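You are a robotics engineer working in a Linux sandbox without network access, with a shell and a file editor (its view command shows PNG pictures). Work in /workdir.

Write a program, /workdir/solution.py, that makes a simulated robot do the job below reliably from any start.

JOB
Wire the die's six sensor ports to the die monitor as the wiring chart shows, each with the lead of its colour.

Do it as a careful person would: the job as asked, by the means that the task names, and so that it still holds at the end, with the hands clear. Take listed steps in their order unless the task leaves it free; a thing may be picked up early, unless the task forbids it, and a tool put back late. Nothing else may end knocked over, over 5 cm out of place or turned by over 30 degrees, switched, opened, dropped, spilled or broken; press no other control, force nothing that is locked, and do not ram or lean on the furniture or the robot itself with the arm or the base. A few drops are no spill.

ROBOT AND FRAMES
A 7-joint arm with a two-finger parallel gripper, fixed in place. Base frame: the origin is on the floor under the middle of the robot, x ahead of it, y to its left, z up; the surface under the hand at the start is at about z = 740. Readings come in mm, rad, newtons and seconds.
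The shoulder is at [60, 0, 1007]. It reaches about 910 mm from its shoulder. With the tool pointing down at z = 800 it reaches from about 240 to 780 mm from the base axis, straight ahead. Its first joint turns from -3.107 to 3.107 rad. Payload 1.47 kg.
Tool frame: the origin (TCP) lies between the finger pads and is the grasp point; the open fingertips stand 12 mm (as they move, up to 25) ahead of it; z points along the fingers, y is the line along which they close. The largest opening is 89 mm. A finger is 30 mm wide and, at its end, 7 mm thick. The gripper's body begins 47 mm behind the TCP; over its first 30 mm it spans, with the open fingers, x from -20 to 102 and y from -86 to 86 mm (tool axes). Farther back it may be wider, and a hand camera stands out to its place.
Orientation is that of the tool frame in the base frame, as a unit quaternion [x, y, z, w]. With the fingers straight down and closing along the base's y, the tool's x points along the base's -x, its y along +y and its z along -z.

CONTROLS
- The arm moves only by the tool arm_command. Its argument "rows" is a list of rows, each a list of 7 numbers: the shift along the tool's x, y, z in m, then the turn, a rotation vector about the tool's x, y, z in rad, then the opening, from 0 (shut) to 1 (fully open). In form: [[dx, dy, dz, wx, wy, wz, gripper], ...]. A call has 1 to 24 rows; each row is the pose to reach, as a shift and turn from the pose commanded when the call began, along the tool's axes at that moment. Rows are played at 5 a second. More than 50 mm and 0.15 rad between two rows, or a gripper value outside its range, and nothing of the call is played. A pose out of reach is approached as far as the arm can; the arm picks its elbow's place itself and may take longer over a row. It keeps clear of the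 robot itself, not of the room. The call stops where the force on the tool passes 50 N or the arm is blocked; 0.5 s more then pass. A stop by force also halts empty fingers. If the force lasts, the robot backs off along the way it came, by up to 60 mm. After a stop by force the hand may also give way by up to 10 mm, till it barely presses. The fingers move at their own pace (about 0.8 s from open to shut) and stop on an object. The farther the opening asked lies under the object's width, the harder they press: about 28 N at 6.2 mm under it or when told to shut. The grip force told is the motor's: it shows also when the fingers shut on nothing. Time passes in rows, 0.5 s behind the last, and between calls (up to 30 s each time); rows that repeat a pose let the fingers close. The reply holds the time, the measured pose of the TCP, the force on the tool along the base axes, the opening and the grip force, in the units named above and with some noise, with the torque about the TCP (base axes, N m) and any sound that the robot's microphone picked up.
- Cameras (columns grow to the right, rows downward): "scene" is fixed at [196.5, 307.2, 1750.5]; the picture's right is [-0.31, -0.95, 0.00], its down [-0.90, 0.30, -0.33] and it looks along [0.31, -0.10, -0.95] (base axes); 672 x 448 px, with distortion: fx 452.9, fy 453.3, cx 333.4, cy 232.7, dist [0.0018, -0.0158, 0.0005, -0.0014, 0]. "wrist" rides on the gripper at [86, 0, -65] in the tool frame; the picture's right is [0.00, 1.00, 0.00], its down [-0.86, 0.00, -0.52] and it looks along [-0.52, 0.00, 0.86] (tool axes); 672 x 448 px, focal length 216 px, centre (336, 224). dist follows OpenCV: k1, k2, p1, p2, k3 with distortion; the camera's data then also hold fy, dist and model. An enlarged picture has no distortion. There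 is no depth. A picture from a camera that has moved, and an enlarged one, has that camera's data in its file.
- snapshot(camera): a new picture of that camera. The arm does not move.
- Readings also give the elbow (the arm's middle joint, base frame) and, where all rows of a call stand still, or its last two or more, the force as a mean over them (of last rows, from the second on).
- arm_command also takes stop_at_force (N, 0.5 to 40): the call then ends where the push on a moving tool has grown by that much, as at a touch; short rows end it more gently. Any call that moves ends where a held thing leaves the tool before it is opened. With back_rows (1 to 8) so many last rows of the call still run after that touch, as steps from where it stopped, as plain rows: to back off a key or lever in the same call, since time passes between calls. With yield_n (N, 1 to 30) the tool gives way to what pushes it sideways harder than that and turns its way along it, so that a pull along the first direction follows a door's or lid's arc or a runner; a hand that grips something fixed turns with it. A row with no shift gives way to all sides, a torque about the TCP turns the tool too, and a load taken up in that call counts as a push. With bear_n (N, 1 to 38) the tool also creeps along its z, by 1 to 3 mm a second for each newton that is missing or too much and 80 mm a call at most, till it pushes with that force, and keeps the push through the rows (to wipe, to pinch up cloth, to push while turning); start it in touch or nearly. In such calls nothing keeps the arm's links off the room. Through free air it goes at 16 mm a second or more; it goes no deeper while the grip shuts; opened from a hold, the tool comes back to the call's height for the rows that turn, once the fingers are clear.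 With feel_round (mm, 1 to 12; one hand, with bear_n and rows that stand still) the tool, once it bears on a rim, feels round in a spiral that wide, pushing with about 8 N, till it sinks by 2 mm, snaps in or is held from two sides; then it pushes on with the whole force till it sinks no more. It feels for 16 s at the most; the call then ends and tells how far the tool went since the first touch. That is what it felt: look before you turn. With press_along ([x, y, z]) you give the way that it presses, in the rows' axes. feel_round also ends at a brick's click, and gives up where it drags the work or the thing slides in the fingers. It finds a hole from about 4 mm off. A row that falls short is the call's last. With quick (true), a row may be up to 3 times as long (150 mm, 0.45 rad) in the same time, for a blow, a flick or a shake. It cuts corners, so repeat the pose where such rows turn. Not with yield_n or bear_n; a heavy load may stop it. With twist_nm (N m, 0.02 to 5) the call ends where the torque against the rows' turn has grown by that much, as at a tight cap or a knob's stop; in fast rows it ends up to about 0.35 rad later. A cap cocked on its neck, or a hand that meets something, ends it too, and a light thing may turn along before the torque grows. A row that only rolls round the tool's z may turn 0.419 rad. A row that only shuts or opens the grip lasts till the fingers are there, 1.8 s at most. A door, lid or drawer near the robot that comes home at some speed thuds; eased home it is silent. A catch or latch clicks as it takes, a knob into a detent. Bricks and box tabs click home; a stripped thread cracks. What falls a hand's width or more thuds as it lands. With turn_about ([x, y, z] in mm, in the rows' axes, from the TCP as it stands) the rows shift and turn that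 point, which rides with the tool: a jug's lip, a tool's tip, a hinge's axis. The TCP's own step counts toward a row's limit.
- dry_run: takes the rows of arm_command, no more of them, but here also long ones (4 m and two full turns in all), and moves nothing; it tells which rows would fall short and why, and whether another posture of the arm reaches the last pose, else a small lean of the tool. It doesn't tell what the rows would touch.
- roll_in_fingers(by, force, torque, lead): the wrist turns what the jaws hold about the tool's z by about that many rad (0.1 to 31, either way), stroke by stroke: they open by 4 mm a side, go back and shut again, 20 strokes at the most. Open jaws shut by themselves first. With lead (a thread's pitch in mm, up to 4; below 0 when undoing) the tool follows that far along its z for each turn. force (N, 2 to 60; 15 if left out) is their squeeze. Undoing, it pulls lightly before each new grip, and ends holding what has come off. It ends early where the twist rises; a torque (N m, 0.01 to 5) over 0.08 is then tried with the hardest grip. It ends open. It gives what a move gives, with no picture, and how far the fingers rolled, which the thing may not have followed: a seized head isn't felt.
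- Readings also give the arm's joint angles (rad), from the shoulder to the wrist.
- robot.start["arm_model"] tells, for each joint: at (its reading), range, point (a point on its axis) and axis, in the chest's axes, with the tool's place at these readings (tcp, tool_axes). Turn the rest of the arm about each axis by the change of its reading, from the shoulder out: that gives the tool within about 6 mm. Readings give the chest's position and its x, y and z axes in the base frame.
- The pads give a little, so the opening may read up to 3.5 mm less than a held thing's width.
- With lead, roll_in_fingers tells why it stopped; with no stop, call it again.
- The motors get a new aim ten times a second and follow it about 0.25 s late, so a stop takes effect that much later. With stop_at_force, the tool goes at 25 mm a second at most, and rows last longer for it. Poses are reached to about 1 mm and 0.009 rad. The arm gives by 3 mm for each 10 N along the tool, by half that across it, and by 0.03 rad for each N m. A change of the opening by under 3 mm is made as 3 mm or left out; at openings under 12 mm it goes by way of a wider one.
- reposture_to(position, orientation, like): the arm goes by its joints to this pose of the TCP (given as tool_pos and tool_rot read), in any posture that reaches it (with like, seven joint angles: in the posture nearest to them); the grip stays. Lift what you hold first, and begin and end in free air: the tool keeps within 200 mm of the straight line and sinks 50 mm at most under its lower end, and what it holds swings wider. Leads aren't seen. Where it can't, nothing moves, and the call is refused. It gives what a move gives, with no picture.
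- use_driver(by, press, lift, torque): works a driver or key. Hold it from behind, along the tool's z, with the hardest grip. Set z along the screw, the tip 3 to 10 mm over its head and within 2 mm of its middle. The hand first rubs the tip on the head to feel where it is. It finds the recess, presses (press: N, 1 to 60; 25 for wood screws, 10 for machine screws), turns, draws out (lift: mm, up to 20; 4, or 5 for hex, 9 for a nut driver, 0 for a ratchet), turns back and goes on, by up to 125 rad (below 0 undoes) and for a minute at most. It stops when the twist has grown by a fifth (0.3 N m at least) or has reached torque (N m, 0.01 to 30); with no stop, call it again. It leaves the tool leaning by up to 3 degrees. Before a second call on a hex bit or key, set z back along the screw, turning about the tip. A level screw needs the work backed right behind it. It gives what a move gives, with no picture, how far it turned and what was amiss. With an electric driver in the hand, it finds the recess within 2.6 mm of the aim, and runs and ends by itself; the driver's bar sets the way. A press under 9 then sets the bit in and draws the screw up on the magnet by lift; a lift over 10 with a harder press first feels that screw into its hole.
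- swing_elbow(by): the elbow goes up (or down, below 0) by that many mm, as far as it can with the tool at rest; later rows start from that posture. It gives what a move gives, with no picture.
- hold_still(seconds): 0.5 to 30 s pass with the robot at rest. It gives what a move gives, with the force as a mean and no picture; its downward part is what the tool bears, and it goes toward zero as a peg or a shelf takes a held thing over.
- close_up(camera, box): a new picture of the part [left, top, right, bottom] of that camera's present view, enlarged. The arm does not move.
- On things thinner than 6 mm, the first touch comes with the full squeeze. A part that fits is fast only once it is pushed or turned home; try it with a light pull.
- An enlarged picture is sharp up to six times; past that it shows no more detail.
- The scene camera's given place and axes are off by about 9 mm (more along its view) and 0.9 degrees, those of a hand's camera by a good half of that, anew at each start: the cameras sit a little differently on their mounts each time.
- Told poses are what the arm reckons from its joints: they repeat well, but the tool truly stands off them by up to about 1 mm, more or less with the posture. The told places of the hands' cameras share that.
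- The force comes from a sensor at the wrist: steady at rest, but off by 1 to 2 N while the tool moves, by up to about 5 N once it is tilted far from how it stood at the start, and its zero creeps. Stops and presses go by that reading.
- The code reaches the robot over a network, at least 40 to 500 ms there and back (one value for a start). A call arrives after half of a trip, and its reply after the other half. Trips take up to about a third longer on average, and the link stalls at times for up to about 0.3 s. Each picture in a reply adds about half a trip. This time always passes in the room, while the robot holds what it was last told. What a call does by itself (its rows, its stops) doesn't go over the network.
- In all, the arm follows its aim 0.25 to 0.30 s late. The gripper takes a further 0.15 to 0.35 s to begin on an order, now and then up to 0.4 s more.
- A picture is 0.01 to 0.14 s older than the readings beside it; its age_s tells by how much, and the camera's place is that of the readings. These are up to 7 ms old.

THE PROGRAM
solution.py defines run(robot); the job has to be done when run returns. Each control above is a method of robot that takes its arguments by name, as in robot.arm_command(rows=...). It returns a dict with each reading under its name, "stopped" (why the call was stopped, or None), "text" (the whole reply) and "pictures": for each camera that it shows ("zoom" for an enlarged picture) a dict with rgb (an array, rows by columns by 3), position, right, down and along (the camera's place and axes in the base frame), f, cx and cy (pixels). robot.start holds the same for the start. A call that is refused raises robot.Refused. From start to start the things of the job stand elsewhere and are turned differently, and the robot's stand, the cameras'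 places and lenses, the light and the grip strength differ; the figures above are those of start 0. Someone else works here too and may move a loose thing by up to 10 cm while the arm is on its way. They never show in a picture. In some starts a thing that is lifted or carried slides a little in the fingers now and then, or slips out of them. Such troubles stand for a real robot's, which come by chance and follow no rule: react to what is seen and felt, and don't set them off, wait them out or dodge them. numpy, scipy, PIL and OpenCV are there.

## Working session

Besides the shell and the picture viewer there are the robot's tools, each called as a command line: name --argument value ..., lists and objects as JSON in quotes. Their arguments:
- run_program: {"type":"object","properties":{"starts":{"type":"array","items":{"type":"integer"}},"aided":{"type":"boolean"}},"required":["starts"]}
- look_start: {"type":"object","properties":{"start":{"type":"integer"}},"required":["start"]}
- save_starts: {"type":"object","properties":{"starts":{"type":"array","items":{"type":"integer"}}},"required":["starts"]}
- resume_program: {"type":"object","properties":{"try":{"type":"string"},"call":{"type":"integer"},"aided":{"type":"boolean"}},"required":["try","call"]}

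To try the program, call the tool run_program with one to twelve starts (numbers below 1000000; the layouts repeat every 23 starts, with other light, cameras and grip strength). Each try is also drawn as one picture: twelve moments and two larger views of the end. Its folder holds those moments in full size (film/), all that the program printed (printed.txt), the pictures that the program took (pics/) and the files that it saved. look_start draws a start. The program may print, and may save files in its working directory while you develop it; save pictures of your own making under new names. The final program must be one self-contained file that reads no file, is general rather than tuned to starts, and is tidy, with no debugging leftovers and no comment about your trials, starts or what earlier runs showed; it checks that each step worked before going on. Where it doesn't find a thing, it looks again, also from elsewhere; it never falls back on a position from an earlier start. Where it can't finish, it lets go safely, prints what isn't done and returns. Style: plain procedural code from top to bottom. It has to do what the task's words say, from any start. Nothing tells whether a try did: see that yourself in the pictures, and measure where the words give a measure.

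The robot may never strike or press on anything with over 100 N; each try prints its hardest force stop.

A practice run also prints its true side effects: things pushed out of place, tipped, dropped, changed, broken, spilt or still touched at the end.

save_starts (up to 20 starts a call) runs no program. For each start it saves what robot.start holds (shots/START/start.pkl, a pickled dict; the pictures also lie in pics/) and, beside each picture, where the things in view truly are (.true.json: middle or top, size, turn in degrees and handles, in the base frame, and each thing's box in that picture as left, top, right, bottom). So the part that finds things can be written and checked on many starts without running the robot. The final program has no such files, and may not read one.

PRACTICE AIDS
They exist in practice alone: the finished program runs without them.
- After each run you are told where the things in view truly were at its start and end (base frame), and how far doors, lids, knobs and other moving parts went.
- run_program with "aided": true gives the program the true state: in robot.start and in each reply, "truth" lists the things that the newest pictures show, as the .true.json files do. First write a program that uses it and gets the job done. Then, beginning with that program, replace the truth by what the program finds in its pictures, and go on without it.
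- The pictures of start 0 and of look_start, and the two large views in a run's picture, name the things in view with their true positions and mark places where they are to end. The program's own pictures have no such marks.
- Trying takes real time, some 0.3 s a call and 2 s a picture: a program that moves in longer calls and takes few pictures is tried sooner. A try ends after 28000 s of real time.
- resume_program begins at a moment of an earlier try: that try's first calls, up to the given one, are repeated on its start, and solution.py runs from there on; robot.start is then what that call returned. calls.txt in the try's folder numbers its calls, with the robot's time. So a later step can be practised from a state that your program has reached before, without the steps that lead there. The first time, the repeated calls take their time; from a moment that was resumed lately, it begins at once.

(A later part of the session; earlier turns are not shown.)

```bash
cd /workdir && ls && wc -l src/*.py dev/dbg.py && ls runs/014_start8 | head && head -c 9000 runs/014_start8/log.txt
```

```text
dev
pics
runs
shots
solution.py
src
start0
   61 src/a_head.py
  127 src/b_arm.py
   57 src/c_cam.py
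  178 src/d_ports.py
  134 src/e_plugs.py
   89 src/f_chart.py
   70 src/g_bench.py
  251 src/h_hand.py
   74 src/i_plan.py
   44 src/z_run.py
   63 dev/dbg.py
 1148 total
calls.txt
film
film.png
log.txt
pics
printed.txt
snaps.pkl
solution.py
25 38s calibrate ((view, view, view, view, view, view, view, view))  -> 0.42 
25 38s calibrate ((view, view, view, view, view, view, view, view))  -> 0.43 
25 38s survey_ports ()  -> True ('[-4.8  2.4 -6.2 -0.1  0.1  0.9]', '([650.6  44.2 788.7 -14.    0.1], [657.3 319.  789.7   8.4  -0.7])')
30 43s track_row (die, view, 8.00)  -> False ([650.6  44.2 788.7  -0.2   0. ], [657.3 319.  789.7   0.1  -0. ])
30 43s track_row (monitor, view, 8.00)  -> False ([650.6  44.2 788.7  -0.2   0. ], [657.3 319.  789.7   0.1  -0. ])
30 43s survey_bench ()  -> scene(r2/1 o2/1 y2/1 g2/2 b2/1 w2/1) 
33 48s read_chart ()  -> {'red': {'die': 2, 'monitor': 5}, 'orange': {'die': 5, 'monitor': 2}, 'yellow': {'die': 0, 'monitor': 3}, 'green': {'die': 3, 'monitor': 1}, 'blue': {'die': 1, 'monitor': 0}, 'white': {'die': 4, 'monitor': 4}} 
38 55s survey_bench (0)  -> scene(r2/1 o2/1 y2/1 g2/1 b2/1 w2/1) 
38 55s choose (scene(r2/1 o2/1 y2/1 g2/1 b2/1 w2/1))  -> (<blue [362.  -76.4 746.8] -90 sco=1.10>, die) 
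42 63s look_closely (<blue [362.  -76.4 746.8] -90 sco=1.10>)  -> (<blue [362.2 -77.6 746.6] -90 sco=1.10 sha=1.00>, scene(r0/0 o1/1 y0/0 g1/1 b1/1 w0/0)) 
47 74s take (<blue [362.  -76.4 746.8] -90 sco=1.10>)  -> True ('<blue [362.2 -77.6 746.6] -90 sco=1.10 sha=1.00 hei=0.52>', 14.8)
48 74s see_held ()  -> ([-23.8  -0.6  41.1], [-0.79 -0.02  0.61]) tilt 37.6
49 84s carry_to ([485.9  68.2 863.7], 0.16, 0.17)  -> True 
54 89s see_held ()  -> ([-28.6  -1.3  44.9], [-0.81 -0.05  0.58]) tilt 35.5
59 115s press (([-28.6  -1.3  44.9], [-0.81 -0.05  0.58]), 18) {'feel_round': 5} -> False pos [650.4  89.3 831.5] F [-0.4, 4.5, 8.1] w 14.8 stop None heard None
60 118s press (([-28.6  -1.3  44.9], [-0.81 -0.05  0.58]), 20)  -> False pos [651.3  89.6 830.5] F [-3.1, 4.0, 18.8] w 14.8 stop None heard None
61 120s press (([-28.6  -1.3  44.9], [-0.81 -0.05  0.58]), 26)  -> False pos [653.9  89.8 827.9] F [-0.4, 3.9, 23.9] w 14.8 stop None heard None
69 130s push_home (([-28.6  -1.3  44.9], [-0.81 -0.05  0.58]), [664.   96.2 788.7])  -> False 
75 136s see_held ()  -> ([-22.3  -0.1  34.7], [-0.81 -0.01  0.59]) tilt 36.3
80 163s press (([-22.3  -0.1  34.7], [-0.81 -0.01  0.59]), 18) {'feel_round': 5} -> False pos [644.7  97.4 827.4] F [-1.0, -3.6, 8.2] w 14.8 stop None heard None
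87 172s push_home (([-22.3  -0.1  34.7], [-0.81 -0.01  0.59]), [663.8  96.  788.7])  -> False 
93 178s see_held ()  -> ([-10.6  -0.9  26.6], [-0.76 -0.    0.65]) tilt 40.6
95 184s plug_in (die)  -> False 
96 193s carry_to ([ 373.9 -105.6  813.3], 1.58, 0.44)  -> True 
98 197s glide ((373.80, -105.90, 765.28), [ 1.59 -0.44  0.  ]) {'step': 4, 'stop_at_force': 4} -> False ("pos [ 374.5 -106.9  775.7] F [-0.5, -1.3, 1.7] w 14.8 stop stopped in row 10: the force on the tool changed by as much as was asked; the commanded pose now lies on the row's line, as far along as the tool got heard None", [-0.058, -0.014, -0.124, 2.737, -0.951, 0.534, -0.906])
101 202s lay ([ 374.  -113.4  746.8], [ 0.01 -1.    0.  ])  -> True 
106 208s survey_bench (0)  -> scene(r2/1 o2/1 y2/1 g2/1 b2/1 w2/1) 
106 208s choose (scene(r2/1 o2/1 y2/1 g2/1 b2/1 w2/1))  -> (<blue [ 365.  -114.7  746.8] -120 sco=1.10>, die) 
110 216s look_closely (<blue [ 365.  -114.7  746.8] -120 sco=1.10>)  -> (<blue [ 366.9 -113.2  747. ] -121 sco=1.10 sha=1.00>, scene(r0/0 o0/0 y0/0 g0/0 b1/1 w0/0)) 
115 226s take (<blue [ 365.  -114.7  746.8] -120 sco=1.10>)  -> True ('<blue [ 366.9 -113.2  747. ] -121 sco=1.10 sha=1.00 hei=0.52>', 14.8)
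116 226s see_held ()  -> ([-26.2  -0.8  41.8], [-0.82 -0.03  0.58]) tilt 35.2
117 237s carry_to ([485.9  67.7 863.7], 0.16, 0.17)  -> True 
122 242s see_held ()  -> ([-26.8  -0.9  43.3], [-0.8  -0.04  0.6 ]) tilt 36.9
127 268s press (([-26.8  -0.9  43.3], [-0.8  -0.04  0.6 ]), 18) {'feel_round': 5} -> False pos [647.7  86.5 832.3] F [3.6, 0.6, 7.7] w 14.8 stop None heard None
128 270s press (([-26.8  -0.9  43.3], [-0.8  -0.04  0.6 ]), 20)  -> False pos [648.1  86.6 831.8] F [-0.9, -0.8, 18.8] w 14.8 stop None heard None
129 273s press (([-26.8  -0.9  43.3], [-0.8  -0.04  0.6 ]), 26)  -> False pos [649.2  86.7 830.2] F [-1.1, -0.8, 25.4] w 14.8 stop None heard None
137 283s push_home (([-26.8  -0.9  43.3], [-0.8  -0.04  0.6 ]), [663.8  96.3 788.7])  -> False 
143 289s see_held ()  -> ([-23.8  -1.   36.3], [-0.78 -0.04  0.62]) tilt 38.2
148 315s press (([-23.8  -1.   36.3], [-0.78 -0.04  0.62]), 18) {'feel_round': 5} -> False pos [644.1  91.6 831. ] F [1.4, -3.1, 6.7] w 14.8 stop None heard None
155 324s push_home (([-23.8  -1.   36.3], [-0.78 -0.04  0.62]), [663.6  96.  788.7])  -> False 
161 330s see_held ()  -> ([-25.9   0.5  38. ], [-0.79  0.    0.62]) tilt 38.2
166 357s press (([-25.9   0.5  38. ], [-0.79  0.    0.62]), 18) {'feel_round': 5} -> False pos [645.1  97.7 830.7] F [-0.9, -3.9, 8.4] w 14.8 stop None heard None
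167 359s press (([-25.9   0.5  38. ], [-0.79  0.    0.62]), 20)  -> False pos [646.4  98.1 829.2] F [-3.5, -3.9, 18.7] w 14.8 stop None heard None
168 362s press (([-25.9   0.5  38. ], [-0.79  0.    0.62]), 26)  -> False pos [651.8 100.1 819.3] F [5.6, -2.4, 21.4] w 14.8 stop None heard None
176 372s push_home (([-25.9   0.5  38. ], [-0.79  0.    0.62]), [663.5  96.4 788.7])  -> False 
180 379s plug_in (die)  -> False 
181 391s carry_to ([ 374.4 -180.9  813.3], 1.52, 0.44)  -> True 
183 395s glide ((373.90, -180.20, 765.28), [ 1.51 -0.44  0.  ]) {'step': 4, 'stop_at_force': 4} -> False ("pos [ 373.7 -181.8  788.6] F [-0.7, -2.1, 2.3] w 14.8 stop stopped in row 6: the force on the tool changed by as much as was asked; the commanded pose now lies on the row's line, as far along as the tool got heard None", [-0.126, -0.002, -0.281, 2.681, -0.963, 0.504, -1.052])
186 399s lay ([ 374.  -188.7  746.8], [-0.05 -1.    0.  ])  -> True 
191 406s survey_bench (0)  -> scene(r2/1 o2/1 y2/1 g2/1 b2/1 w2/1) 
191 406s choose (scene(r2/1 o2/1 y2/1 g2/1 b2/1 w2/1))  -> (<orange [426.9 475.5 746.8] 90 sco=1.10>, monitor) 
195 414s look_closely (<orange [426.9 475.5 746.8] 90 sco=1.10>)  -> (<orange [426.6 475.1 748.2] 89 sco=1.10 sha=1.00>, scene(r0/0 o1/1 y1/1 g0/0 b0/0 w0/0)) 
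200 425s take (<orange [426.9 475.5 746.8] 90 sco=1.10>)  -> True ('<orange [426.6 475.1 748.2] 89 sco=1.10 sha=1.00 hei=0.52>', 14.8)
201 425s see_held ()  -> ([-22.3  -0.3  40.6], [-0.78 -0.02  0.63]) tilt 38.7
203 437s carry_to ([498.1 248.1 864.6], 0.52, 0.17)  -> True 
208 442s see_held ()  -> ([-21.5  -0.8  40.1], [-0.78 -0.03  0.63]) tilt 38.8
213 468s press (([-21.5  -0.8  40.1], [-0.78 -0.03  0.63]), 18) {'feel_round': 5} -> False pos [640.3 336.4 829.5] F [-3.6, -2.0, 8.4] w 14.8 stop None heard None
220 477s push_home (([-21.5  -0.8  40.1], [-0.78 -0.03  0.63]), [654.4 336.8 789.6])  -> False 
226 483s see_held ()  -> ([-23.7  -0.6  39.2], [-0.77 -0.03  0.64]) tilt 39.9
231 509s press (([-23.7  -0.6  39.2], [-0.77 -0.03  0.64]), 18) {'feel_round': 5} -> False pos [637.  333.5 829.6] F [-2.1, -3.5, 8.2] w 14.8 stop None heard None
232 512s press (([-23.7  -0.6  39.2], [-0.77 -0.03  0.64]), 20)  -> False pos [638.8 334.2 828. ] F [-3.3, -4.3, 19.4] w 14.8 stop None heard None
233 514s press (([-23.7  -0.6  39.2], [-0.77 -0.03  0.64]), 26)  -> False pos [642.2 337.6 816.6] F [1.5, -1.1, 21.7] w 14.8 stop None heard None
241 524s push_home (([-23.7  -0.6  39.2], [-0.77 -0.03  0.64]), [654.3 337.  789.6])  -> False 
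247 530s see_held ()  -> ([-20.2   0.4   6. ], [-0.77 -0.   -0.63]) tilt -39.4
249 536s plug_in (monitor)  -> False 
251 549s carry_to ([433.5 508.7 813.3], -1.62, 0.44)  -> True 
253 553s glide ((433.20, 511.60, 765.28), [-1.63 -0.44  0.  ]) {'step': 4, 'stop_at_force': 4} -> False ("pos [432.9 515.2 797.1] F [-0.3, 0.9, 3.4] w 14.8 stop stopped in row 6: the force on the tool changed by as much as was asked; the commanded pose now lies on the row's line, as far along as the tool got heard None", [0.925, 0.593, -0.007, 1.854, 0.717, 0.396, 1.913])
256 557s lay ([433.9 516.5 746.8], [0.05 1.   0.  ])  -> True 
261 564s survey_bench (0)  -> scene(r2/1 o2/1 y2/1 g2/3 b2/1 w2/1) 
261 564s choose (scene(r2/1 o2/1 y2/1 g2/3 b2/1 w2/1))  -> (<orange [436.6 523.1 746.8] 165 sco=1.10>, monitor) 
265 571s look_closely (<orange [436.6 523.1 746.8] 165 sco=1.10>)  -> (<orange [448.8 529.9 747.9] 156 sco=1.10 sha=1.00>, scene(r0/0 o1/1 y0/0 g0/0 b0/0 w0/0)) 
270 582s take (<orange [436.6 523.1 746.8] 165 sco=1.10>)  -> True ('<orange [448.8 529.9 747.9] 156 sco=1.10 sha=1.00 hei=0.82>', 14.8)
271 582s see_held ()  -> ([-25.   -0.3  42.5], [-0.8  -0.01  0.61]) tilt 37.3
272 595s carry_to ([497.6 248.2 864.6], 0.52, 0.17)  -> True 
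277 600s see_held ()  -> ([-21.7  -0.6  40.2], [-0.79 -0.02  0.62]) tilt 38.2
282 626s press (([-21.7  -0.6  40.2], [-0.79 -0.02  0.62]), 18) {'feel_round': 5} -> False pos [633.9 324.7 831.4] F [2.7, -2.6, 7.5] w 14.8 stop None heard None
290 636s push_home (([-21.7  -0.6  40.2], [-0.79 -0.02  0.62]), [654.3 336.5 789.6])  -> False 
296 642s see_held ()  -> ([-22.2   0.1  36.6], [-0.8  -0.    0.61]) til
```

```bash
cd /workdir && cat src/a_head.py src/b_arm.py src/c_cam.py
```

```text
"""Wire the die's sensor ports to the die monitor as the wiring chart shows.

Lengths are in mm and angles in rad, in the base frame unless said otherwise.
"""
import cv2
import numpy as np
from scipy import ndimage
from scipy.optimize import least_squares, linear_sum_assignment
from scipy.spatial.transform import Rotation

UP = np.array([0.0, 0.0, 1.0])
DEG = np.pi / 180

SHOULDER = np.array([60.0, 0.0, 1007.0])

# The hand, in the tool frame. Each slice of it is (z, half its size in x, how far it stands out from the opening).
FULL_OPENING, PLUG_OPENING = 89.0, 23.0
CAMERA_MOUNT, CAMERA_LEAN = np.array([86.0, 0.0, -64.5]), 31.1 * DEG
FINGER_CORNER = np.array([15.0, 0.0, 25.0])
HAND_SLICES = np.array([(-95, 40, 45), (-47, 22, 42), (-36, 15, 35), (-20, 15, 20), (0, 15, 12), (5, 15, 7), (25, 15, 7)])

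# The boxes: front, back and half length, from the middle of the row of ports.
BOXES = {"die": (-42.0, 90.0, 124.0), "monitor": (-38.0, 51.0, 116.0)}
BOX_HEIGHT, PORT_PITCH, PORT_RADIUS, PORT_DEPTH = 49.4, 36.0, 11.0, 9.0

# A plug, measured back from the tip of its pin, and how the hand holds it.
PLUG_RADIUS, BODY_START, BODY_MIDDLE, BODY_END = 7.5, 21.0, 33.2, 45.4
GRIP_TILT, GRIP_BACK = 25 * DEG, 44.0

# How far a loose plug lies from its lead's other plug, and from the port which that one is in.
LEAD_SPAN, PORT_SPAN = 505.0, 410.0

# The leads' colours, as hue and its spread in degrees.
HUES = {"red": (0, 14), "orange": (22, 12), "yellow": (47, 14), "green": (140, 28), "blue": (223, 16)}
COLOURS = (*HUES, "white")

state = {}


def unit(v):
    v = np.asarray(v, float)
    return v / max(np.linalg.norm(v), 1e-9)


def wrap(angle):
    return (angle + np.pi) % (2 * np.pi) - np.pi


def azimuth(v):
    return np.arctan2(v[1], v[0])


def heading(angle):
    return np.array([np.cos(angle), np.sin(angle), 0.0])


def outward(point):
    """The bearing of a point from the arm's shoulder."""
    return azimuth(point - SHOULDER)


# ---------------------------------------------------------------- moving the arm

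def hand_axes(angles):
    """Tool axes for (yaw, tilt, roll).

    Yaw is the bearing of the hand's camera side, tilt swings the fingers from
    straight down toward that side, and roll leans the hand sideways.
    """
    yaw, tilt, roll = angles
    return Rotation.from_euler("ZXY", [yaw, roll, -tilt]).as_matrix() * [1, -1, -1]


def hand_angles(axes):
    yaw, roll, tilt = Rotation.from_matrix(axes * [1, -1, -1]).as_euler("ZXY")
    return np.array([yaw, -tilt, roll])


def note(reply):
    """Keep the readings of a reply; the yaw is counted on without jumps."""
    state["reply"] = reply
    state["pos"] = np.array(reply["tool_pos"], float)
    state["axes"] = Rotation.from_quat(reply["tool_rot"]).as_matrix()
    angles = hand_angles(state["axes"])
    around = state.get("yaw_near", outward(state["pos"]))
    angles[0] = around + wrap(angles[0] - around)
    state["angles"], state["yaw_near"] = angles, angles[0]
    return reply


def tool_pose(joints):
    """The tool's position and axes at these joint angles."""
    model = state["model"]
    turn, shift = np.eye(3), state["chest"]
    for at, point, axis, joint in zip(model["at"], model["point"], model["axis"], joints):
        step = cv2.Rodrigues(unit(axis) * (joint - at))[0]
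        shift = shift + turn @ (point - step @ point)
        turn = turn @ step
    return turn @ model["tcp"] + shift, turn @ model["tool_axes"].T


def posture_for(pos, angles):
    """Joint angles that reach a pose with the elbow up and bent and the wrist not flipped; None if there are none."""
    low, high = state["model"]["range"].T + [[0.02], [-0.02]]
    low[3], low[4], high[4] = 0.62, -1.7, 1.7
    bearing, twist, goal = outward(pos), outward(pos) - angles[0], hand_axes(angles)
    easy = np.clip([bearing, 0.3, 0, 2.0, 0, 0.7 - 1.5 * angles[1] * np.cos(twist), twist], low + 0.1, high - 0.1)

    def misses(joints):
        at, axes = tool_pose(joints)
        return np.r_[(at - pos) / 5, cv2.Rodrigues(goal @ axes.T)[0].ravel() * 60, joints[2] * 0.8, joints[4] * 0.5]

    fit = least_squares(misses, easy, bounds=(low, high), max_nfev=40, ftol=1e-3)
    return fit.x if np.linalg.norm(fit.fun[:6]) < 0.3 else None


def play(rows, **options):
    rows = [[float(v) for v in row] for row in rows]
    return note(state["robot"].arm_command(rows=rows, **options))


def glide(pos, angles=None, opening=None, step=40.0, **options):
    """Go straight to a pose, easing in and out. True if nothing stopped the arm."""
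    pos = np.array(pos, float)
    angles = state["angles"].copy() if angles is None else np.array(angles, float)
    if opening is not None:
        state["grip"] = opening / FULL_OPENING
    while True:
        start, start_angles, axes = state["pos"], state["angles"], state["axes"]
        size = max(np.linalg.norm(pos - start) / step, np.abs(angles - start_angles).sum() / 0.13)
        part = min(1.0, 17 / max(size, 1e-6))
        count = max(1, int(np.ceil(size * part * 1.3)))
        even = np.arange(1, count + 1) / count
        rows = []
        for share in part * (even - 0.3 * np.sin(2 * np.pi * even) / (2 * np.pi)):
            turn = axes.T @ hand_axes(start_angles + share * (angles - start_angles))
            rows.append([*(axes.T @ (pos - start) * share / 1000), *Rotation.from_matrix(turn).as_rotvec(),
                         state["grip"]])
        state["yaw_near"] = start_angles[0] + part * (angles[0] - start_angles[0]) / 2
        if play(rows + rows[-1:], **options)["stopped"]:
            return False
        if part == 1.0:
            return np.linalg.norm(state["pos"] - pos) < 12


def set_opening(opening):
    state["grip"] = opening / FULL_OPENING
    return play([[0, 0, 0, 0, 0, 0, state["grip"]]] * 2)


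def hop(pos, angles, joints):
    """Go by the joints to a pose in free air, or straight where the arm finds no such way."""
    robot = state["robot"]
    try:
        reply = robot.reposture_to(position=[float(v) for v in pos], like=[float(v) for v in joints],
                                   orientation=Rotation.from_matrix(hand_axes(angles)).as_quat().tolist())
    except robot.Refused:
        return glide(pos, angles)
    state["yaw_near"] = angles[0]
    note(reply)
    return np.linalg.norm(state["pos"] - pos) < 12


def swing_to(pos, angles):
    """Go to a pose in free air. The wrist passes its straight position in the arm's plane, so that it doesn't flip."""
    joints = posture_for(pos, angles)
    if joints is None:
        return False
    low, high = sorted([state["angles"][1], angles[1]])
    if low < 15 * DEG and high > 42 * DEG:
        middle = (state["pos"] + pos) / 2 + 20 * UP
        between = np.array([outward(middle), 28 * DEG, 0])
        passing = posture_for(middle, between)
        if passing is not None and not hop(middle, between, passing):
            return False
    return hop(pos, angles, joints)


def settle():
    return note(state["robot"].hold_still(seconds=0.5))


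def viewing_pose(eye, yaw, lean):
    """The tool pose that puts the camera at eye, looking down and by lean toward yaw, counted from outward."""
    angles = np.array([outward(eye) + yaw, CAMERA_LEAN + lean, 0.0])
    return np.asarray(eye, float) - hand_axes(angles) @ CAMERA_MOUNT, angles


# ---------------------------------------------------------------- pictures

def corrected(view, mount=None):
    """The view with the camera's place put right by the mount's error (shift, turn; camera axes)."""
    mount = state["mount"] if mount is None else mount
    eye, axes = view["told"]
    return dict(view, eye=eye + axes @ mount[:3], axes=axes @ cv2.Rodrigues(mount[3:6])[0])


def as_view(picture):
    axes = np.column_stack([picture["right"], picture["down"], picture["along"]])
    return corrected({"rgb": picture["rgb"], "f": picture["f"], "centre": np.array([picture["cx"], picture["cy"]]),
                      "told": (np.array(picture["position"], float), axes)})


def project(view, points):
    local = (points - view["eye"]) @ view["axes"]
    return view["centre"] + view["f"] * local[..., :2] / np.maximum(local[..., 2:], 1.0)


def at_height(view, pixels, z):
    """Where the rays through these pixels meet the level z."""
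    flat = (np.asarray(pixels, float) - view["centre"]) / view["f"]
    rays = flat @ view["axes"][:, :2].T + view["axes"][:, 2]
    return view["eye"] + rays * ((z - view["eye"][2]) / rays[..., 2:])


def sample(image, view, points):
    """An image of this view, read at a two-dimensional array of points."""
    pixels = (project(view, points) - 0.5).astype(np.float32)
    return cv2.remap(image, pixels[..., 0], pixels[..., 1], cv2.INTER_LINEAR)


def level_grid(middle, half_x, half_y, spacing):
    """Points on a level plane, laid out as the robot sees the bench: x upward, y to the left."""
    x = middle[0] + np.arange(half_x, -half_x, -spacing)[:, None]
    y = middle[1] + np.arange(half_y, -half_y, -spacing)[None, :]
    return np.stack(np.broadcast_arrays(x, y, middle[2]), axis=-1).astype(float)


def picture_of(points, most=6.0):
    """A new picture from the hand camera, enlarged to the part that holds these points."""
    offset, axes, lens = state["camera"]
    view = corrected(dict(lens, told=(state["pos"] + state["axes"] @ offset, state["axes"] @ axes)))
    size = np.array(view["rgb"].shape[1::-1], float)
    pixels = np.clip(project(view, np.asarray(points, float).reshape(-1, 3)), 0, size)
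    low, high = pixels.min(axis=0), pixels.max(axis=0)
    half = size / 2 * np.clip(((high - low) / size).max(), 1 / most, 0.9)
    middle = np.clip((low + high) / 2, half, size - half)
    box = [int(round(v)) for v in (*(middle - half), *(middle + half))]
    return as_view(state["robot"].close_up(camera="wrist", box=box)["pictures"]["zoom"])


def around(point, radius):
    return point + radius * np.vstack([np.eye(3), -np.eye(3)])
```

```bash
cd /workdir && cat src/h_hand.py src/i_plan.py src/z_run.py dev/dbg.py
```

```text
# ---------------------------------------------------------------- handling a plug

def hand_points(opening):
    """Points on the surface of the fingers, the gripper's body and the camera, in the tool frame."""
    points = [(x, y, z) for x in (45, 70, 91, 112) for y in (-22, 0, 22) for z in (-100, -75, -52)]
    for z in np.arange(25, -96, -6):
        half, out = (np.interp(z, HAND_SLICES[:, 0], HAND_SLICES[:, k]) for k in (1, 2))
        points += [(x, side * (opening / 2 + out), z) for x in (-half, 0, half) for side in (-1, 0, 1)]
    return np.array(points)


def grip_pose(plug, tilt, back=GRIP_BACK):
    """The pose that has the fingers' lowest corner on the bench beside a lying plug, so far back from its tip."""
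    corner = (plug["tip"] - back * plug["axis"]) * [1, 1, 0] + state["bench"] * UP
    twist = np.clip(wrap(azimuth(-plug["axis"]) - outward(corner)), -172 * DEG, 172 * DEG)
    angles = np.array([outward(corner) + twist, -tilt, 0])
    return corner - hand_axes(angles) @ FINGER_CORNER, angles


def grip_tilt(plug):
    """The hand's tilt for taking a plug: the one for plugging it in, else upright, else None."""
    for tilt in (GRIP_TILT, 0.0):
        pos, angles = grip_pose(plug, tilt)
        if (box_gap(pos + hand_points(PLUG_OPENING) @ hand_axes(angles).T).min() > 4
                and posture_for(pos + 25 * UP, angles) is not None):
            return tilt
    return None


def finger_room(scene, plug, back=GRIP_BACK):
    """How far other leads keep from where the fingers come down beside a plug, and their plugs from the fingers."""
    across = np.cross(UP, plug["axis"])
    feet = np.array([plug["tip"] - (back - a) * plug["axis"] + side * b * across
                     for a in (-1, 3, 7) for b in (9, 12, 15) for side in (-1, 1)])
    sides = np.array([plug["tip"] - a * plug["axis"] + side * 15 * across for a in (24, 34, 44) for side in (-1, 1)])
    room = room_at(scene, plug["colour"], feet).min()
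    for other in sum(scene["plugs"].values(), []):
        if np.linalg.norm(other["tip"] - plug["tip"]) > 5:
            line = other["tip"] - np.outer([15, 25, 35, 42], other["axis"])
            room = min(room, np.linalg.norm(sides[:, None] - line, axis=2).min() - PLUG_RADIUS - 4)
    return room


def hover_over(pos, angles, height):
    """Bring the hand over a pose on the bench, farther out or in where it can't stand straight over it."""
    return any(swing_to(pos + height * UP + shift * heading(outward(pos)), angles) for shift in (0, 35, -35, 70, -70))


def look_closely(plug):
    """The plug near its expected place as the hand sees it now, and what lies around it."""
    settle()
    view = picture_of(around(body_of(plug), 60))
    scene = map_leads([view], level_grid([*body_of(plug)[:2], state["bench"] + PLUG_RADIUS], 110, 110, 1.0))
    near = [found for found in scene["plugs"][plug["colour"]] if np.linalg.norm(body_of(found) - body_of(plug)) < 60]
    if not near:
        return None, scene
    found = fit_lying([view], near[0], 2.0)
    return (found if found["share"] > 0.5 else None), scene


def take(plug):
    """Take a lying plug by its body and lift it off the bench. True if the fingers hold it."""
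    for _ in range(3):
        tilt = grip_tilt(plug)
        if tilt is None or not hover_over(*grip_pose(plug, tilt), 105):
            return False
        set_opening(PLUG_OPENING)
        expected, (plug, scene) = plug, look_closely(plug)
        if plug is None:
            return False
        if np.linalg.norm(plug["tip"] - expected["tip"]) < 20 and plug["axis"] @ expected["axis"] > 0.94:
            break
    tilt = grip_tilt(plug)
    if tilt is None:
        return False
    back = max((GRIP_BACK, GRIP_BACK - 4, GRIP_BACK + 3), key=lambda b: min(finger_room(scene, plug, b), 4))
    pos, angles = grip_pose(plug, tilt, back)
    glide(pos + 30 * UP, angles)
    glide(pos - 4 * UP, angles, step=4, stop_at_force=4)
    height = state["pos"][2] - pos[2]
    if height < 9:
        glide([*pos[:2], state["pos"][2] + 1.3], angles)
        if 12 < set_opening(0)["width"] < 19 and glide(state["pos"] + 30 * UP, angles, stop_at_force=6):
            state["held"] = dict(plug, tilt=tilt, back=back, height=height)
            return holding()
    let_go()
    return False


def holding():
    return 11 < state["reply"]["width"] < 19


def let_go():
    """Open the fingers and lift them clear of the bench."""
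    set_opening(PLUG_OPENING + 4)
    rise()


def rise():
    """Lift the hand over the boxes' height, and away from the robot where it is too near for that."""
    pos = state["pos"]
    spare = max(0.0, 270 - np.linalg.norm((pos - SHOULDER)[:2]))
    glide([*(pos + spare * heading(outward(pos)))[:2], max(pos[2], state["bench"] + 135)])


def see_held():
    """Where the held plug's tip and axis are in the tool frame; None if the picture doesn't show it."""
    held = state["held"]
    axis = np.array([-np.cos(held["tilt"]), 0, np.sin(held["tilt"])])
    across = np.array([-axis[2], 0, axis[0]])
    middle = FINGER_CORNER + (held["back"] - BODY_MIDDLE) * axis + (PLUG_RADIUS - 1.3) * across
    view = picture_of(around(state["pos"] + state["axes"] @ middle, 30))
    offset, axes, _ = state["camera"]
    axes = view["told"][1] @ axes.T
    pos, best = view["told"][0] - axes @ offset, None
    for along, over, turn in [(0, 0, 0)] + [(a, o, t) for a in (0, -7, 7) for o in (-3, 3) for t in (0, -0.3, 0.3)]:
        def place(x):
            way = unit(axis * np.cos(turn + x[3]) + across * np.sin(turn + x[3]) + [0, x[4], 0])
            tip = middle + (along + x[0]) * axis + [0, x[1], 0] + (over + x[2]) * across + BODY_MIDDLE * way
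            return pos + axes @ tip, axes @ way

        tip, way, share = fit_outline([view], held["colour"], place, np.array([5, 2, 3, 0.15, 0.015]), (4.0, 2.0, 1.0))
        if not best or share > best[2]:
            best = (axes.T @ (tip - pos), axes.T @ way, share)
        if share > 0.85:
            break
    return best[:2] if best[2] > 0.6 else None


def fit_for_port(grasp):
    """Whether a plug held like this can be pushed home without the fingers meeting the box."""
    if grasp is None:
        return False
    tip, axis = grasp
    spare = (tip - FINGER_CORNER * [-1, 0, 1]) @ axis - PORT_DEPTH
    return 12 * DEG < np.arcsin(axis[2]) < 45 * DEG and spare > 2


def carry_to(point, yaw, tilt):
    """Carry the held plug over the bench, in front of the boxes. False if its lead holds it back or it is lost."""
    start = state["pos"]
    line = start + np.linspace(0, 1, 20)[:, None] * (point - start)
    if box_gap(line * [1, 1, 0] + state["bench"] * UP).min() < 60:
        front = np.array([min(start[0], boxes_middle()[0] - 150), start[1], max(start[2], point[2])])
        if not glide(front, stop_at_force=7) or not holding():
            return False
    angles = [outward(point) + wrap(yaw - outward(point)), -tilt, 0]
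    return glide(point, angles, stop_at_force=7) and holding()


def set_down():
    """Lower the held plug onto the bench where the hand is, and let go of it."""
    angles = np.array([state["angles"][0], -state["held"]["tilt"], 0])
    low = state["bench"] - (hand_axes(angles) @ FINGER_CORNER)[2]
    glide([*state["pos"][:2], low + 30], angles, stop_at_force=10)
    glide([*state["pos"][:2], low - 3], angles, step=4, stop_at_force=4)
    glide(state["pos"] + 1.3 * UP, angles)
    let_go()


def lay(spot, axis):
    """Lay the held plug down at a spot, pointing along axis."""
    pos, angles = grip_pose({"tip": spot + BODY_MIDDLE * axis, "axis": axis}, state["held"]["tilt"])
    arrived = carry_to(pos + 45 * UP, angles[0], state["held"]["tilt"])
    set_down()
    return arrived


def upright_pose(grasp, tip, yaw):
    """The pose that has a held plug pointing straight down with its tip at that place."""
    angles = np.array([yaw, np.pi / 2 - np.arcsin(grasp[1][2]), 0])
    return tip - hand_axes(angles) @ grasp[0], angles


def port_yaw(name, port):
    """The bearing from which the hand comes to a port: near the arm's own, and between the port's neighbours."""
    return np.clip(outward(port), state["rows"][name][3] - 28 * DEG, state["rows"][name][3] + 28 * DEG)


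def stand_off(grasp, port):
    """Go to where the hand waits in front of a port."""
    return any(swing_to(*upright_pose(grasp, port - back * heading(outward(port)) + height * UP, outward(port)))
               for back, height in ((70, 60), (50, 70), (30, 85)))


def press(grasp, force, **options):
    """Push the held plug along its axis. True if it clicks."""
    rows = [[0, 0, 0, 0, 0, 0, state["grip"]]] * 8
    heard = str(play(rows, bear_n=force, press_along=grasp[1].tolist(), **options).get("heard"))
    return "snap" in heard or "click" in heard


def unload():
    """Lift the hand until it no longer presses down."""
    for _ in range(4):
        force = settle()["contact_force"][2] - state["weight"]
        if force < 2.5:
            return
        glide(state["pos"] + min(0.45 * force, 8) * UP)


def push_home(grasp, port):
    """Push the held plug, which hangs just over a port, into it. True if it has clicked in."""
    state["weight"] = settle()["contact_force"][2]
    clicked = press(grasp, 18, feel_round=5)
    for force in (20, 26):
        sunk = port[2] - (state["pos"] + state["axes"] @ grasp[0])[2]
        if not clicked and sunk > 1 and holding():
            clicked = press(grasp, force)
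    unload()
    return clicked


def leave_port():
    """Let go of a plug that stands in its port, and draw the hand back and up."""
    set_opening(PLUG_OPENING)
    glide(state["pos"] - 35 * state["axes"][:, 2], stop_at_force=8)
    glide(state["pos"] - 45 * heading(state["angles"][0]) + 45 * UP, stop_at_force=8)


def plug_in(name):
    """Bring the held plug to its port in a box and push it in. Where that fails, the plug is laid down again."""
    colour = state["held"]["colour"]
    port = port_of(colour, name)
    before = port - 180 * heading(outward(port)) + 75 * UP
    grasp = see_held()
    if not fit_for_port(grasp) or not carry_to(before, outward(port), 10 * DEG):
        return False
    for _ in range(3):
        if not stand_off(grasp, port) or not holding():
            break
        settle()
        track_row(name, picture_of(around(port, 110)), 0.0)
        port, grasp, known = port_of(colour, name), see_held(), grasp
        if not fit_for_port(grasp):
            grasp = known
            break
        yaw = port_yaw(name, port)
        glide(*upright_pose(grasp, port - 45 * heading(yaw) + 25 * UP, yaw))
        if (glide(*upright_pose(grasp, port + 14 * UP, yaw), stop_at_force=10) and holding()
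                and glide(*upright_pose(grasp, port + 3 * UP, yaw), stop_at_force=6) and push_home(grasp, port)):
            state["plugged"].add((colour, name))
            leave_port()
            return True
        glide(state["pos"] + 25 * UP, stop_at_force=10)
        glide(state["pos"] - 45 * heading(yaw) + 15 * UP)
    swing_to(before, np.array([outward(port), -10 * DEG, 0]))
    return False


# ---------------------------------------------------------------- choosing the next step

def spot_cost(scene, colour, spots):
    """How bad these places are for a loose plug: 0 where it is in easy reach, safe on the bench and by itself."""
    middle, reach = boxes_middle(), np.linalg.norm((spots - SHOULDER)[..., :2], axis=-1)
    lacks = (75 - box_gap(spots), spots[..., 0] - middle[0] + 30, state["front"] + 5 - spots[..., 0],
             np.abs(spots[..., 1] - middle[1]) - 420, 215 - reach, reach - 720)
    return 3 * np.clip(lacks, 0, None).sum(axis=0) + 0.5 * np.clip(30 - room_at(scene, colour, spots), 0, None)


def trailed(ends, anchors, span):
    """Where loose ends come to lie when their leads' other ends go to the anchors, and how slack that leaves them."""
    away = (ends - anchors) * [1, 1, 0]
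    distance = np.linalg.norm(away, axis=-1, keepdims=True) + 1e-6
    return ends + away * (span / distance - 1), np.clip(span - distance[..., 0], 0, None)


def trail_cost(scene, colour, ends, name):
    """How badly a loose end will lie once its lead's other plug is in that box."""
    spots, slack = trailed(ends, port_of(colour, name), PORT_SPAN)
    drag = np.linalg.norm(spots - ends, axis=-1)
    return spot_cost(scene, colour, spots) + 0.05 * drag + 0.6 * np.clip(slack - 25, 0, None)


def other_end(scene, plug):
    """Where the other plug of a loose lead lies, or is likely to."""
    others = [other for other in scene["plugs"][plug["colour"]] if other is not plug]
    if others:
        return body_of(others[0])
    cable = scene["grid"][scene["masks"][plug["colour"]]] - body_of(plug)
    way = cable[np.linalg.norm(cable, axis=1).argmax()] if len(cable) else -plug["axis"]
    return body_of(plug) + LEAD_SPAN * unit(way)


def best_spot(scene, plug):
    """Where to lay a plug so that its lead can be plugged in best: the cost, the spot and the plug's axis there."""
    colour, spots = plug["colour"], scene["grid"][::15, ::15].reshape(-1, 3)
    costs = spot_cost(scene, colour, spots) + 0.03 * np.linalg.norm(spots - body_of(plug), axis=1)
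    if len(open_ends(colour)) == 1:
        port = port_of(colour, next(name for name in BOXES if name not in open_ends(colour)))
        ends = np.broadcast_to(port, spots.shape)
        costs += np.abs(np.linalg.norm((spots - port)[:, :2], axis=1) - PORT_SPAN + 20)
    else:
        ends, slack = trailed(other_end(scene, plug), spots, LEAD_SPAN)
        costs += 0.5 * slack + spot_cost(scene, colour, ends) / 2
        costs += np.min([trail_cost(scene, colour, end, name) for end in (spots, ends) for name in BOXES], axis=0)
    best = costs.argmin()
    return costs[best], spots[best], unit((spots[best] - ends[best]) * [1, 1, 0])


def choose(scene):
    """The next step, as a plug to take and the box to put it in (None to lay it elsewhere); None if there is none.

    A lead that is half plugged in comes first, then those that lie on top and in front of the others.
    """
    steps = []
    for colour, plugs in scene["plugs"].items():
        for plug in plugs:
            tilt = grip_tilt(plug)
            if tilt is None:
                continue
            cost = 9 * np.clip(4 - finger_room(scene, plug), 0, None)
            cost += 60 * sum(np.linalg.norm(body_of(plug) - place) < 30 for place in state["failures"])
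            if len(open_ends(colour)) == 1:
                steps.append((cost - 150, plug, open_ends(colour)[0] if tilt else None))
                continue
            end = other_end(scene, plug)
            cost += 25 * max(scene["pieces"][colour] - 1, 0) + 0.15 * (plug["tip"][0] + end[0] - 2 * state["front"])
            steps.append((cost + 60 + best_spot(scene, plug)[0], plug, None))
            if tilt and len(plugs) == 2:
                steps += [(cost + trail_cost(scene, colour, end, name), plug, name) for name in BOXES]
    return min(steps, key=lambda step: step[0])[1:] if steps else None


# ---------------------------------------------------------------- the job

def begin(robot):
    state.clear()
    state.update(robot=robot, model={key: np.array(value, float) for key, value in robot.start["arm_model"].items()},
                 chest=np.array(robot.start["chest position"], float), grip=1.0, mount=np.zeros(6), bench=740.0,
                 front=-np.inf, plugged=set(), failures=[], wiring={})
    note(robot.start)
    lens = as_view(robot.start["pictures"]["wrist"])
    state["camera"] = (state["axes"].T @ (lens["eye"] - state["pos"]), state["axes"].T @ lens["axes"], lens)


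def wire_all():
    for _ in range(30):
        if len(state["plugged"]) == 2 * len(COLOURS):
            return
        for aside in (0, 200, -200):
            scene = survey_bench(aside)
            step = scene and choose(scene)
            if step:
                break
        else:
            return
        plug, name = step
        if not take(plug):
            state["failures"].append(body_of(plug))
        elif name is None or not plug_in(name):
            if not lay(*best_spot(scene, plug)[1:]):
                state["failures"].append(body_of(plug))


def run(robot):
    begin(robot)
    if not survey_ports():
        print("Not done: the ports of the die and the monitor were not found.")
        return
    state["front"] = boxes_middle()[0] - 330
    scene = survey_bench()
    state["front"] = min(plug["tip"][0] for plug in sum(scene["plugs"].values(), []) if plug["score"] > 0.9)
    state["wiring"] = read_chart()
    if not state["wiring"]:
        print("Not done: the wiring chart could not be read.")
        return
    wire_all()


import pickle as _pk, time as _tm
np.set_printoptions(precision=1, suppress=True, linewidth=220)
_log = open('log.txt', 'w')
_n = [0]
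def _say(*a):
    print(_n[0], '%.0fs' % state.get('reply', {}).get('time', 0), *a, file=_log, flush=True)
def _fmt(x):
    if isinstance(x, dict):
        if 'tip' in x: return '<%s %s %.0f %s>' % (x['colour'], np.round(body_of(x), 1), azimuth(x['axis']) / DEG, ' '.join('%s=%.2f' % (k[:3], x[k]) for k in ('score', 'share', 'height') if k in x))
        if 'plugs' in x: return 'scene(%s)' % ' '.join('%s%d/%d' % (c[0], len(p), x['pieces'][c]) for c, p in x['plugs'].items())
        if 'rgb' in x: return 'view'
        if 'tool_pos' in x: return 'reply'
        return str(x)
    if isinstance(x, (tuple, list)): return '(' + ', '.join(_fmt(v) for v in x) + ')'
    if isinstance(x, np.ndarray): return np.array2string(x, precision=2 if np.abs(x).max() < 4 else 1)
    if isinstance(x, float): return '%.2f' % x
    return str(x)
def _wrap(name, extra=None, only=None):
    if name not in globals(): return
    f = globals()[name]
    def g(*a, **k):
        r = f(*a, **k)
        if only is None or only(r): _say(name, _fmt(a), k or '', '->', _fmt(r), extra(r) if extra else '')
        return r
    globals()[name] = g
def _rd(r):
    q = state['reply']; return 'pos %s F %s w %s stop %s heard %s' % (state['pos'], q['contact_force'], q['width'], q['stopped'], q.get('heard'))
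for _f in ('choose', 'look_closely', 'plug_in', 'lay', 'survey_bench', 'push_home', 'carry_to', 'free_box', 'trapped_lead', 'seating', 'check_ports', 'reseat', 'unplug', 'shove'): _wrap(_f)
_wrap('take', lambda r: (_fmt(state.get('held')), state['reply']['width']) if r else _rd(r))
_wrap('see_held', lambda r: r and 'tilt %.1f' % (np.arcsin(r[1][2]) / DEG))
_wrap('press', _rd)
_wrap('glide', lambda r: (_rd(r), state['reply']['joint angles']), lambda r: not r and not (state['pos'][2] < 775 and state['reply']['stopped']))
_wrap('hop', _rd, lambda r: not r)
_wrap('track_row', lambda r: _fmt(list(state['rows'].values())), lambda r: not r)
_wrap('survey_ports', lambda r: (_fmt(state['mount'] * [1, 1, 1, 57.3, 57.3, 57.3]), _fmt([v * [1, 1, 1, 57.3, 180] for v in state.get('rows', {}).values()])))
_wrap('calibrate'); _wrap('read_chart')
class _R:
    def __init__(s, r): s.r = r; s.Refused = r.Refused; s.start = r.start
    def __getattr__(s, k):
        f = getattr(s.r, k)
        def g(**a):
            try: q = f(**a)
            except s.r.Refused as e:
                _say('REFUSED', k, _fmt(np.array(a.get('position', [0.]))), str(e)[:100]); raise
            _n[0] += 1
            if q.get('heard') and k != 'arm_command' or 'thud' in str(q.get('heard')): _say('HEARD', k, q.get('heard'))
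            if 'width' in q: _snaps[_n[0]] = {k: (set(v) if isinstance(v, set) else dict(v) if k in ('rows', 'held') else list(v) if isinstance(v, list) else v) for k, v in state.items() if k not in ('robot', 'reply', 'camera', 'model')}
            return q
        return g
_snaps = {}
def _dump(name, obj): _pk.dump(obj, open(name + '.pkl', 'wb'))
def _things(r):
    t = r.get('truth') or []
    return t['things'] if isinstance(t, dict) else t
_run0 = run
def run(robot):
    t = _tm.time()
    try: globals().get('_main', _run0)(_R(robot))
    finally:
        _dump('snaps', (_snaps, state.get('camera'), state.get('model')))
        print('plugged', len(state['plugged']), 'failures', len(state['failures']), 'real %.0f' % (_tm.time() - t))
```

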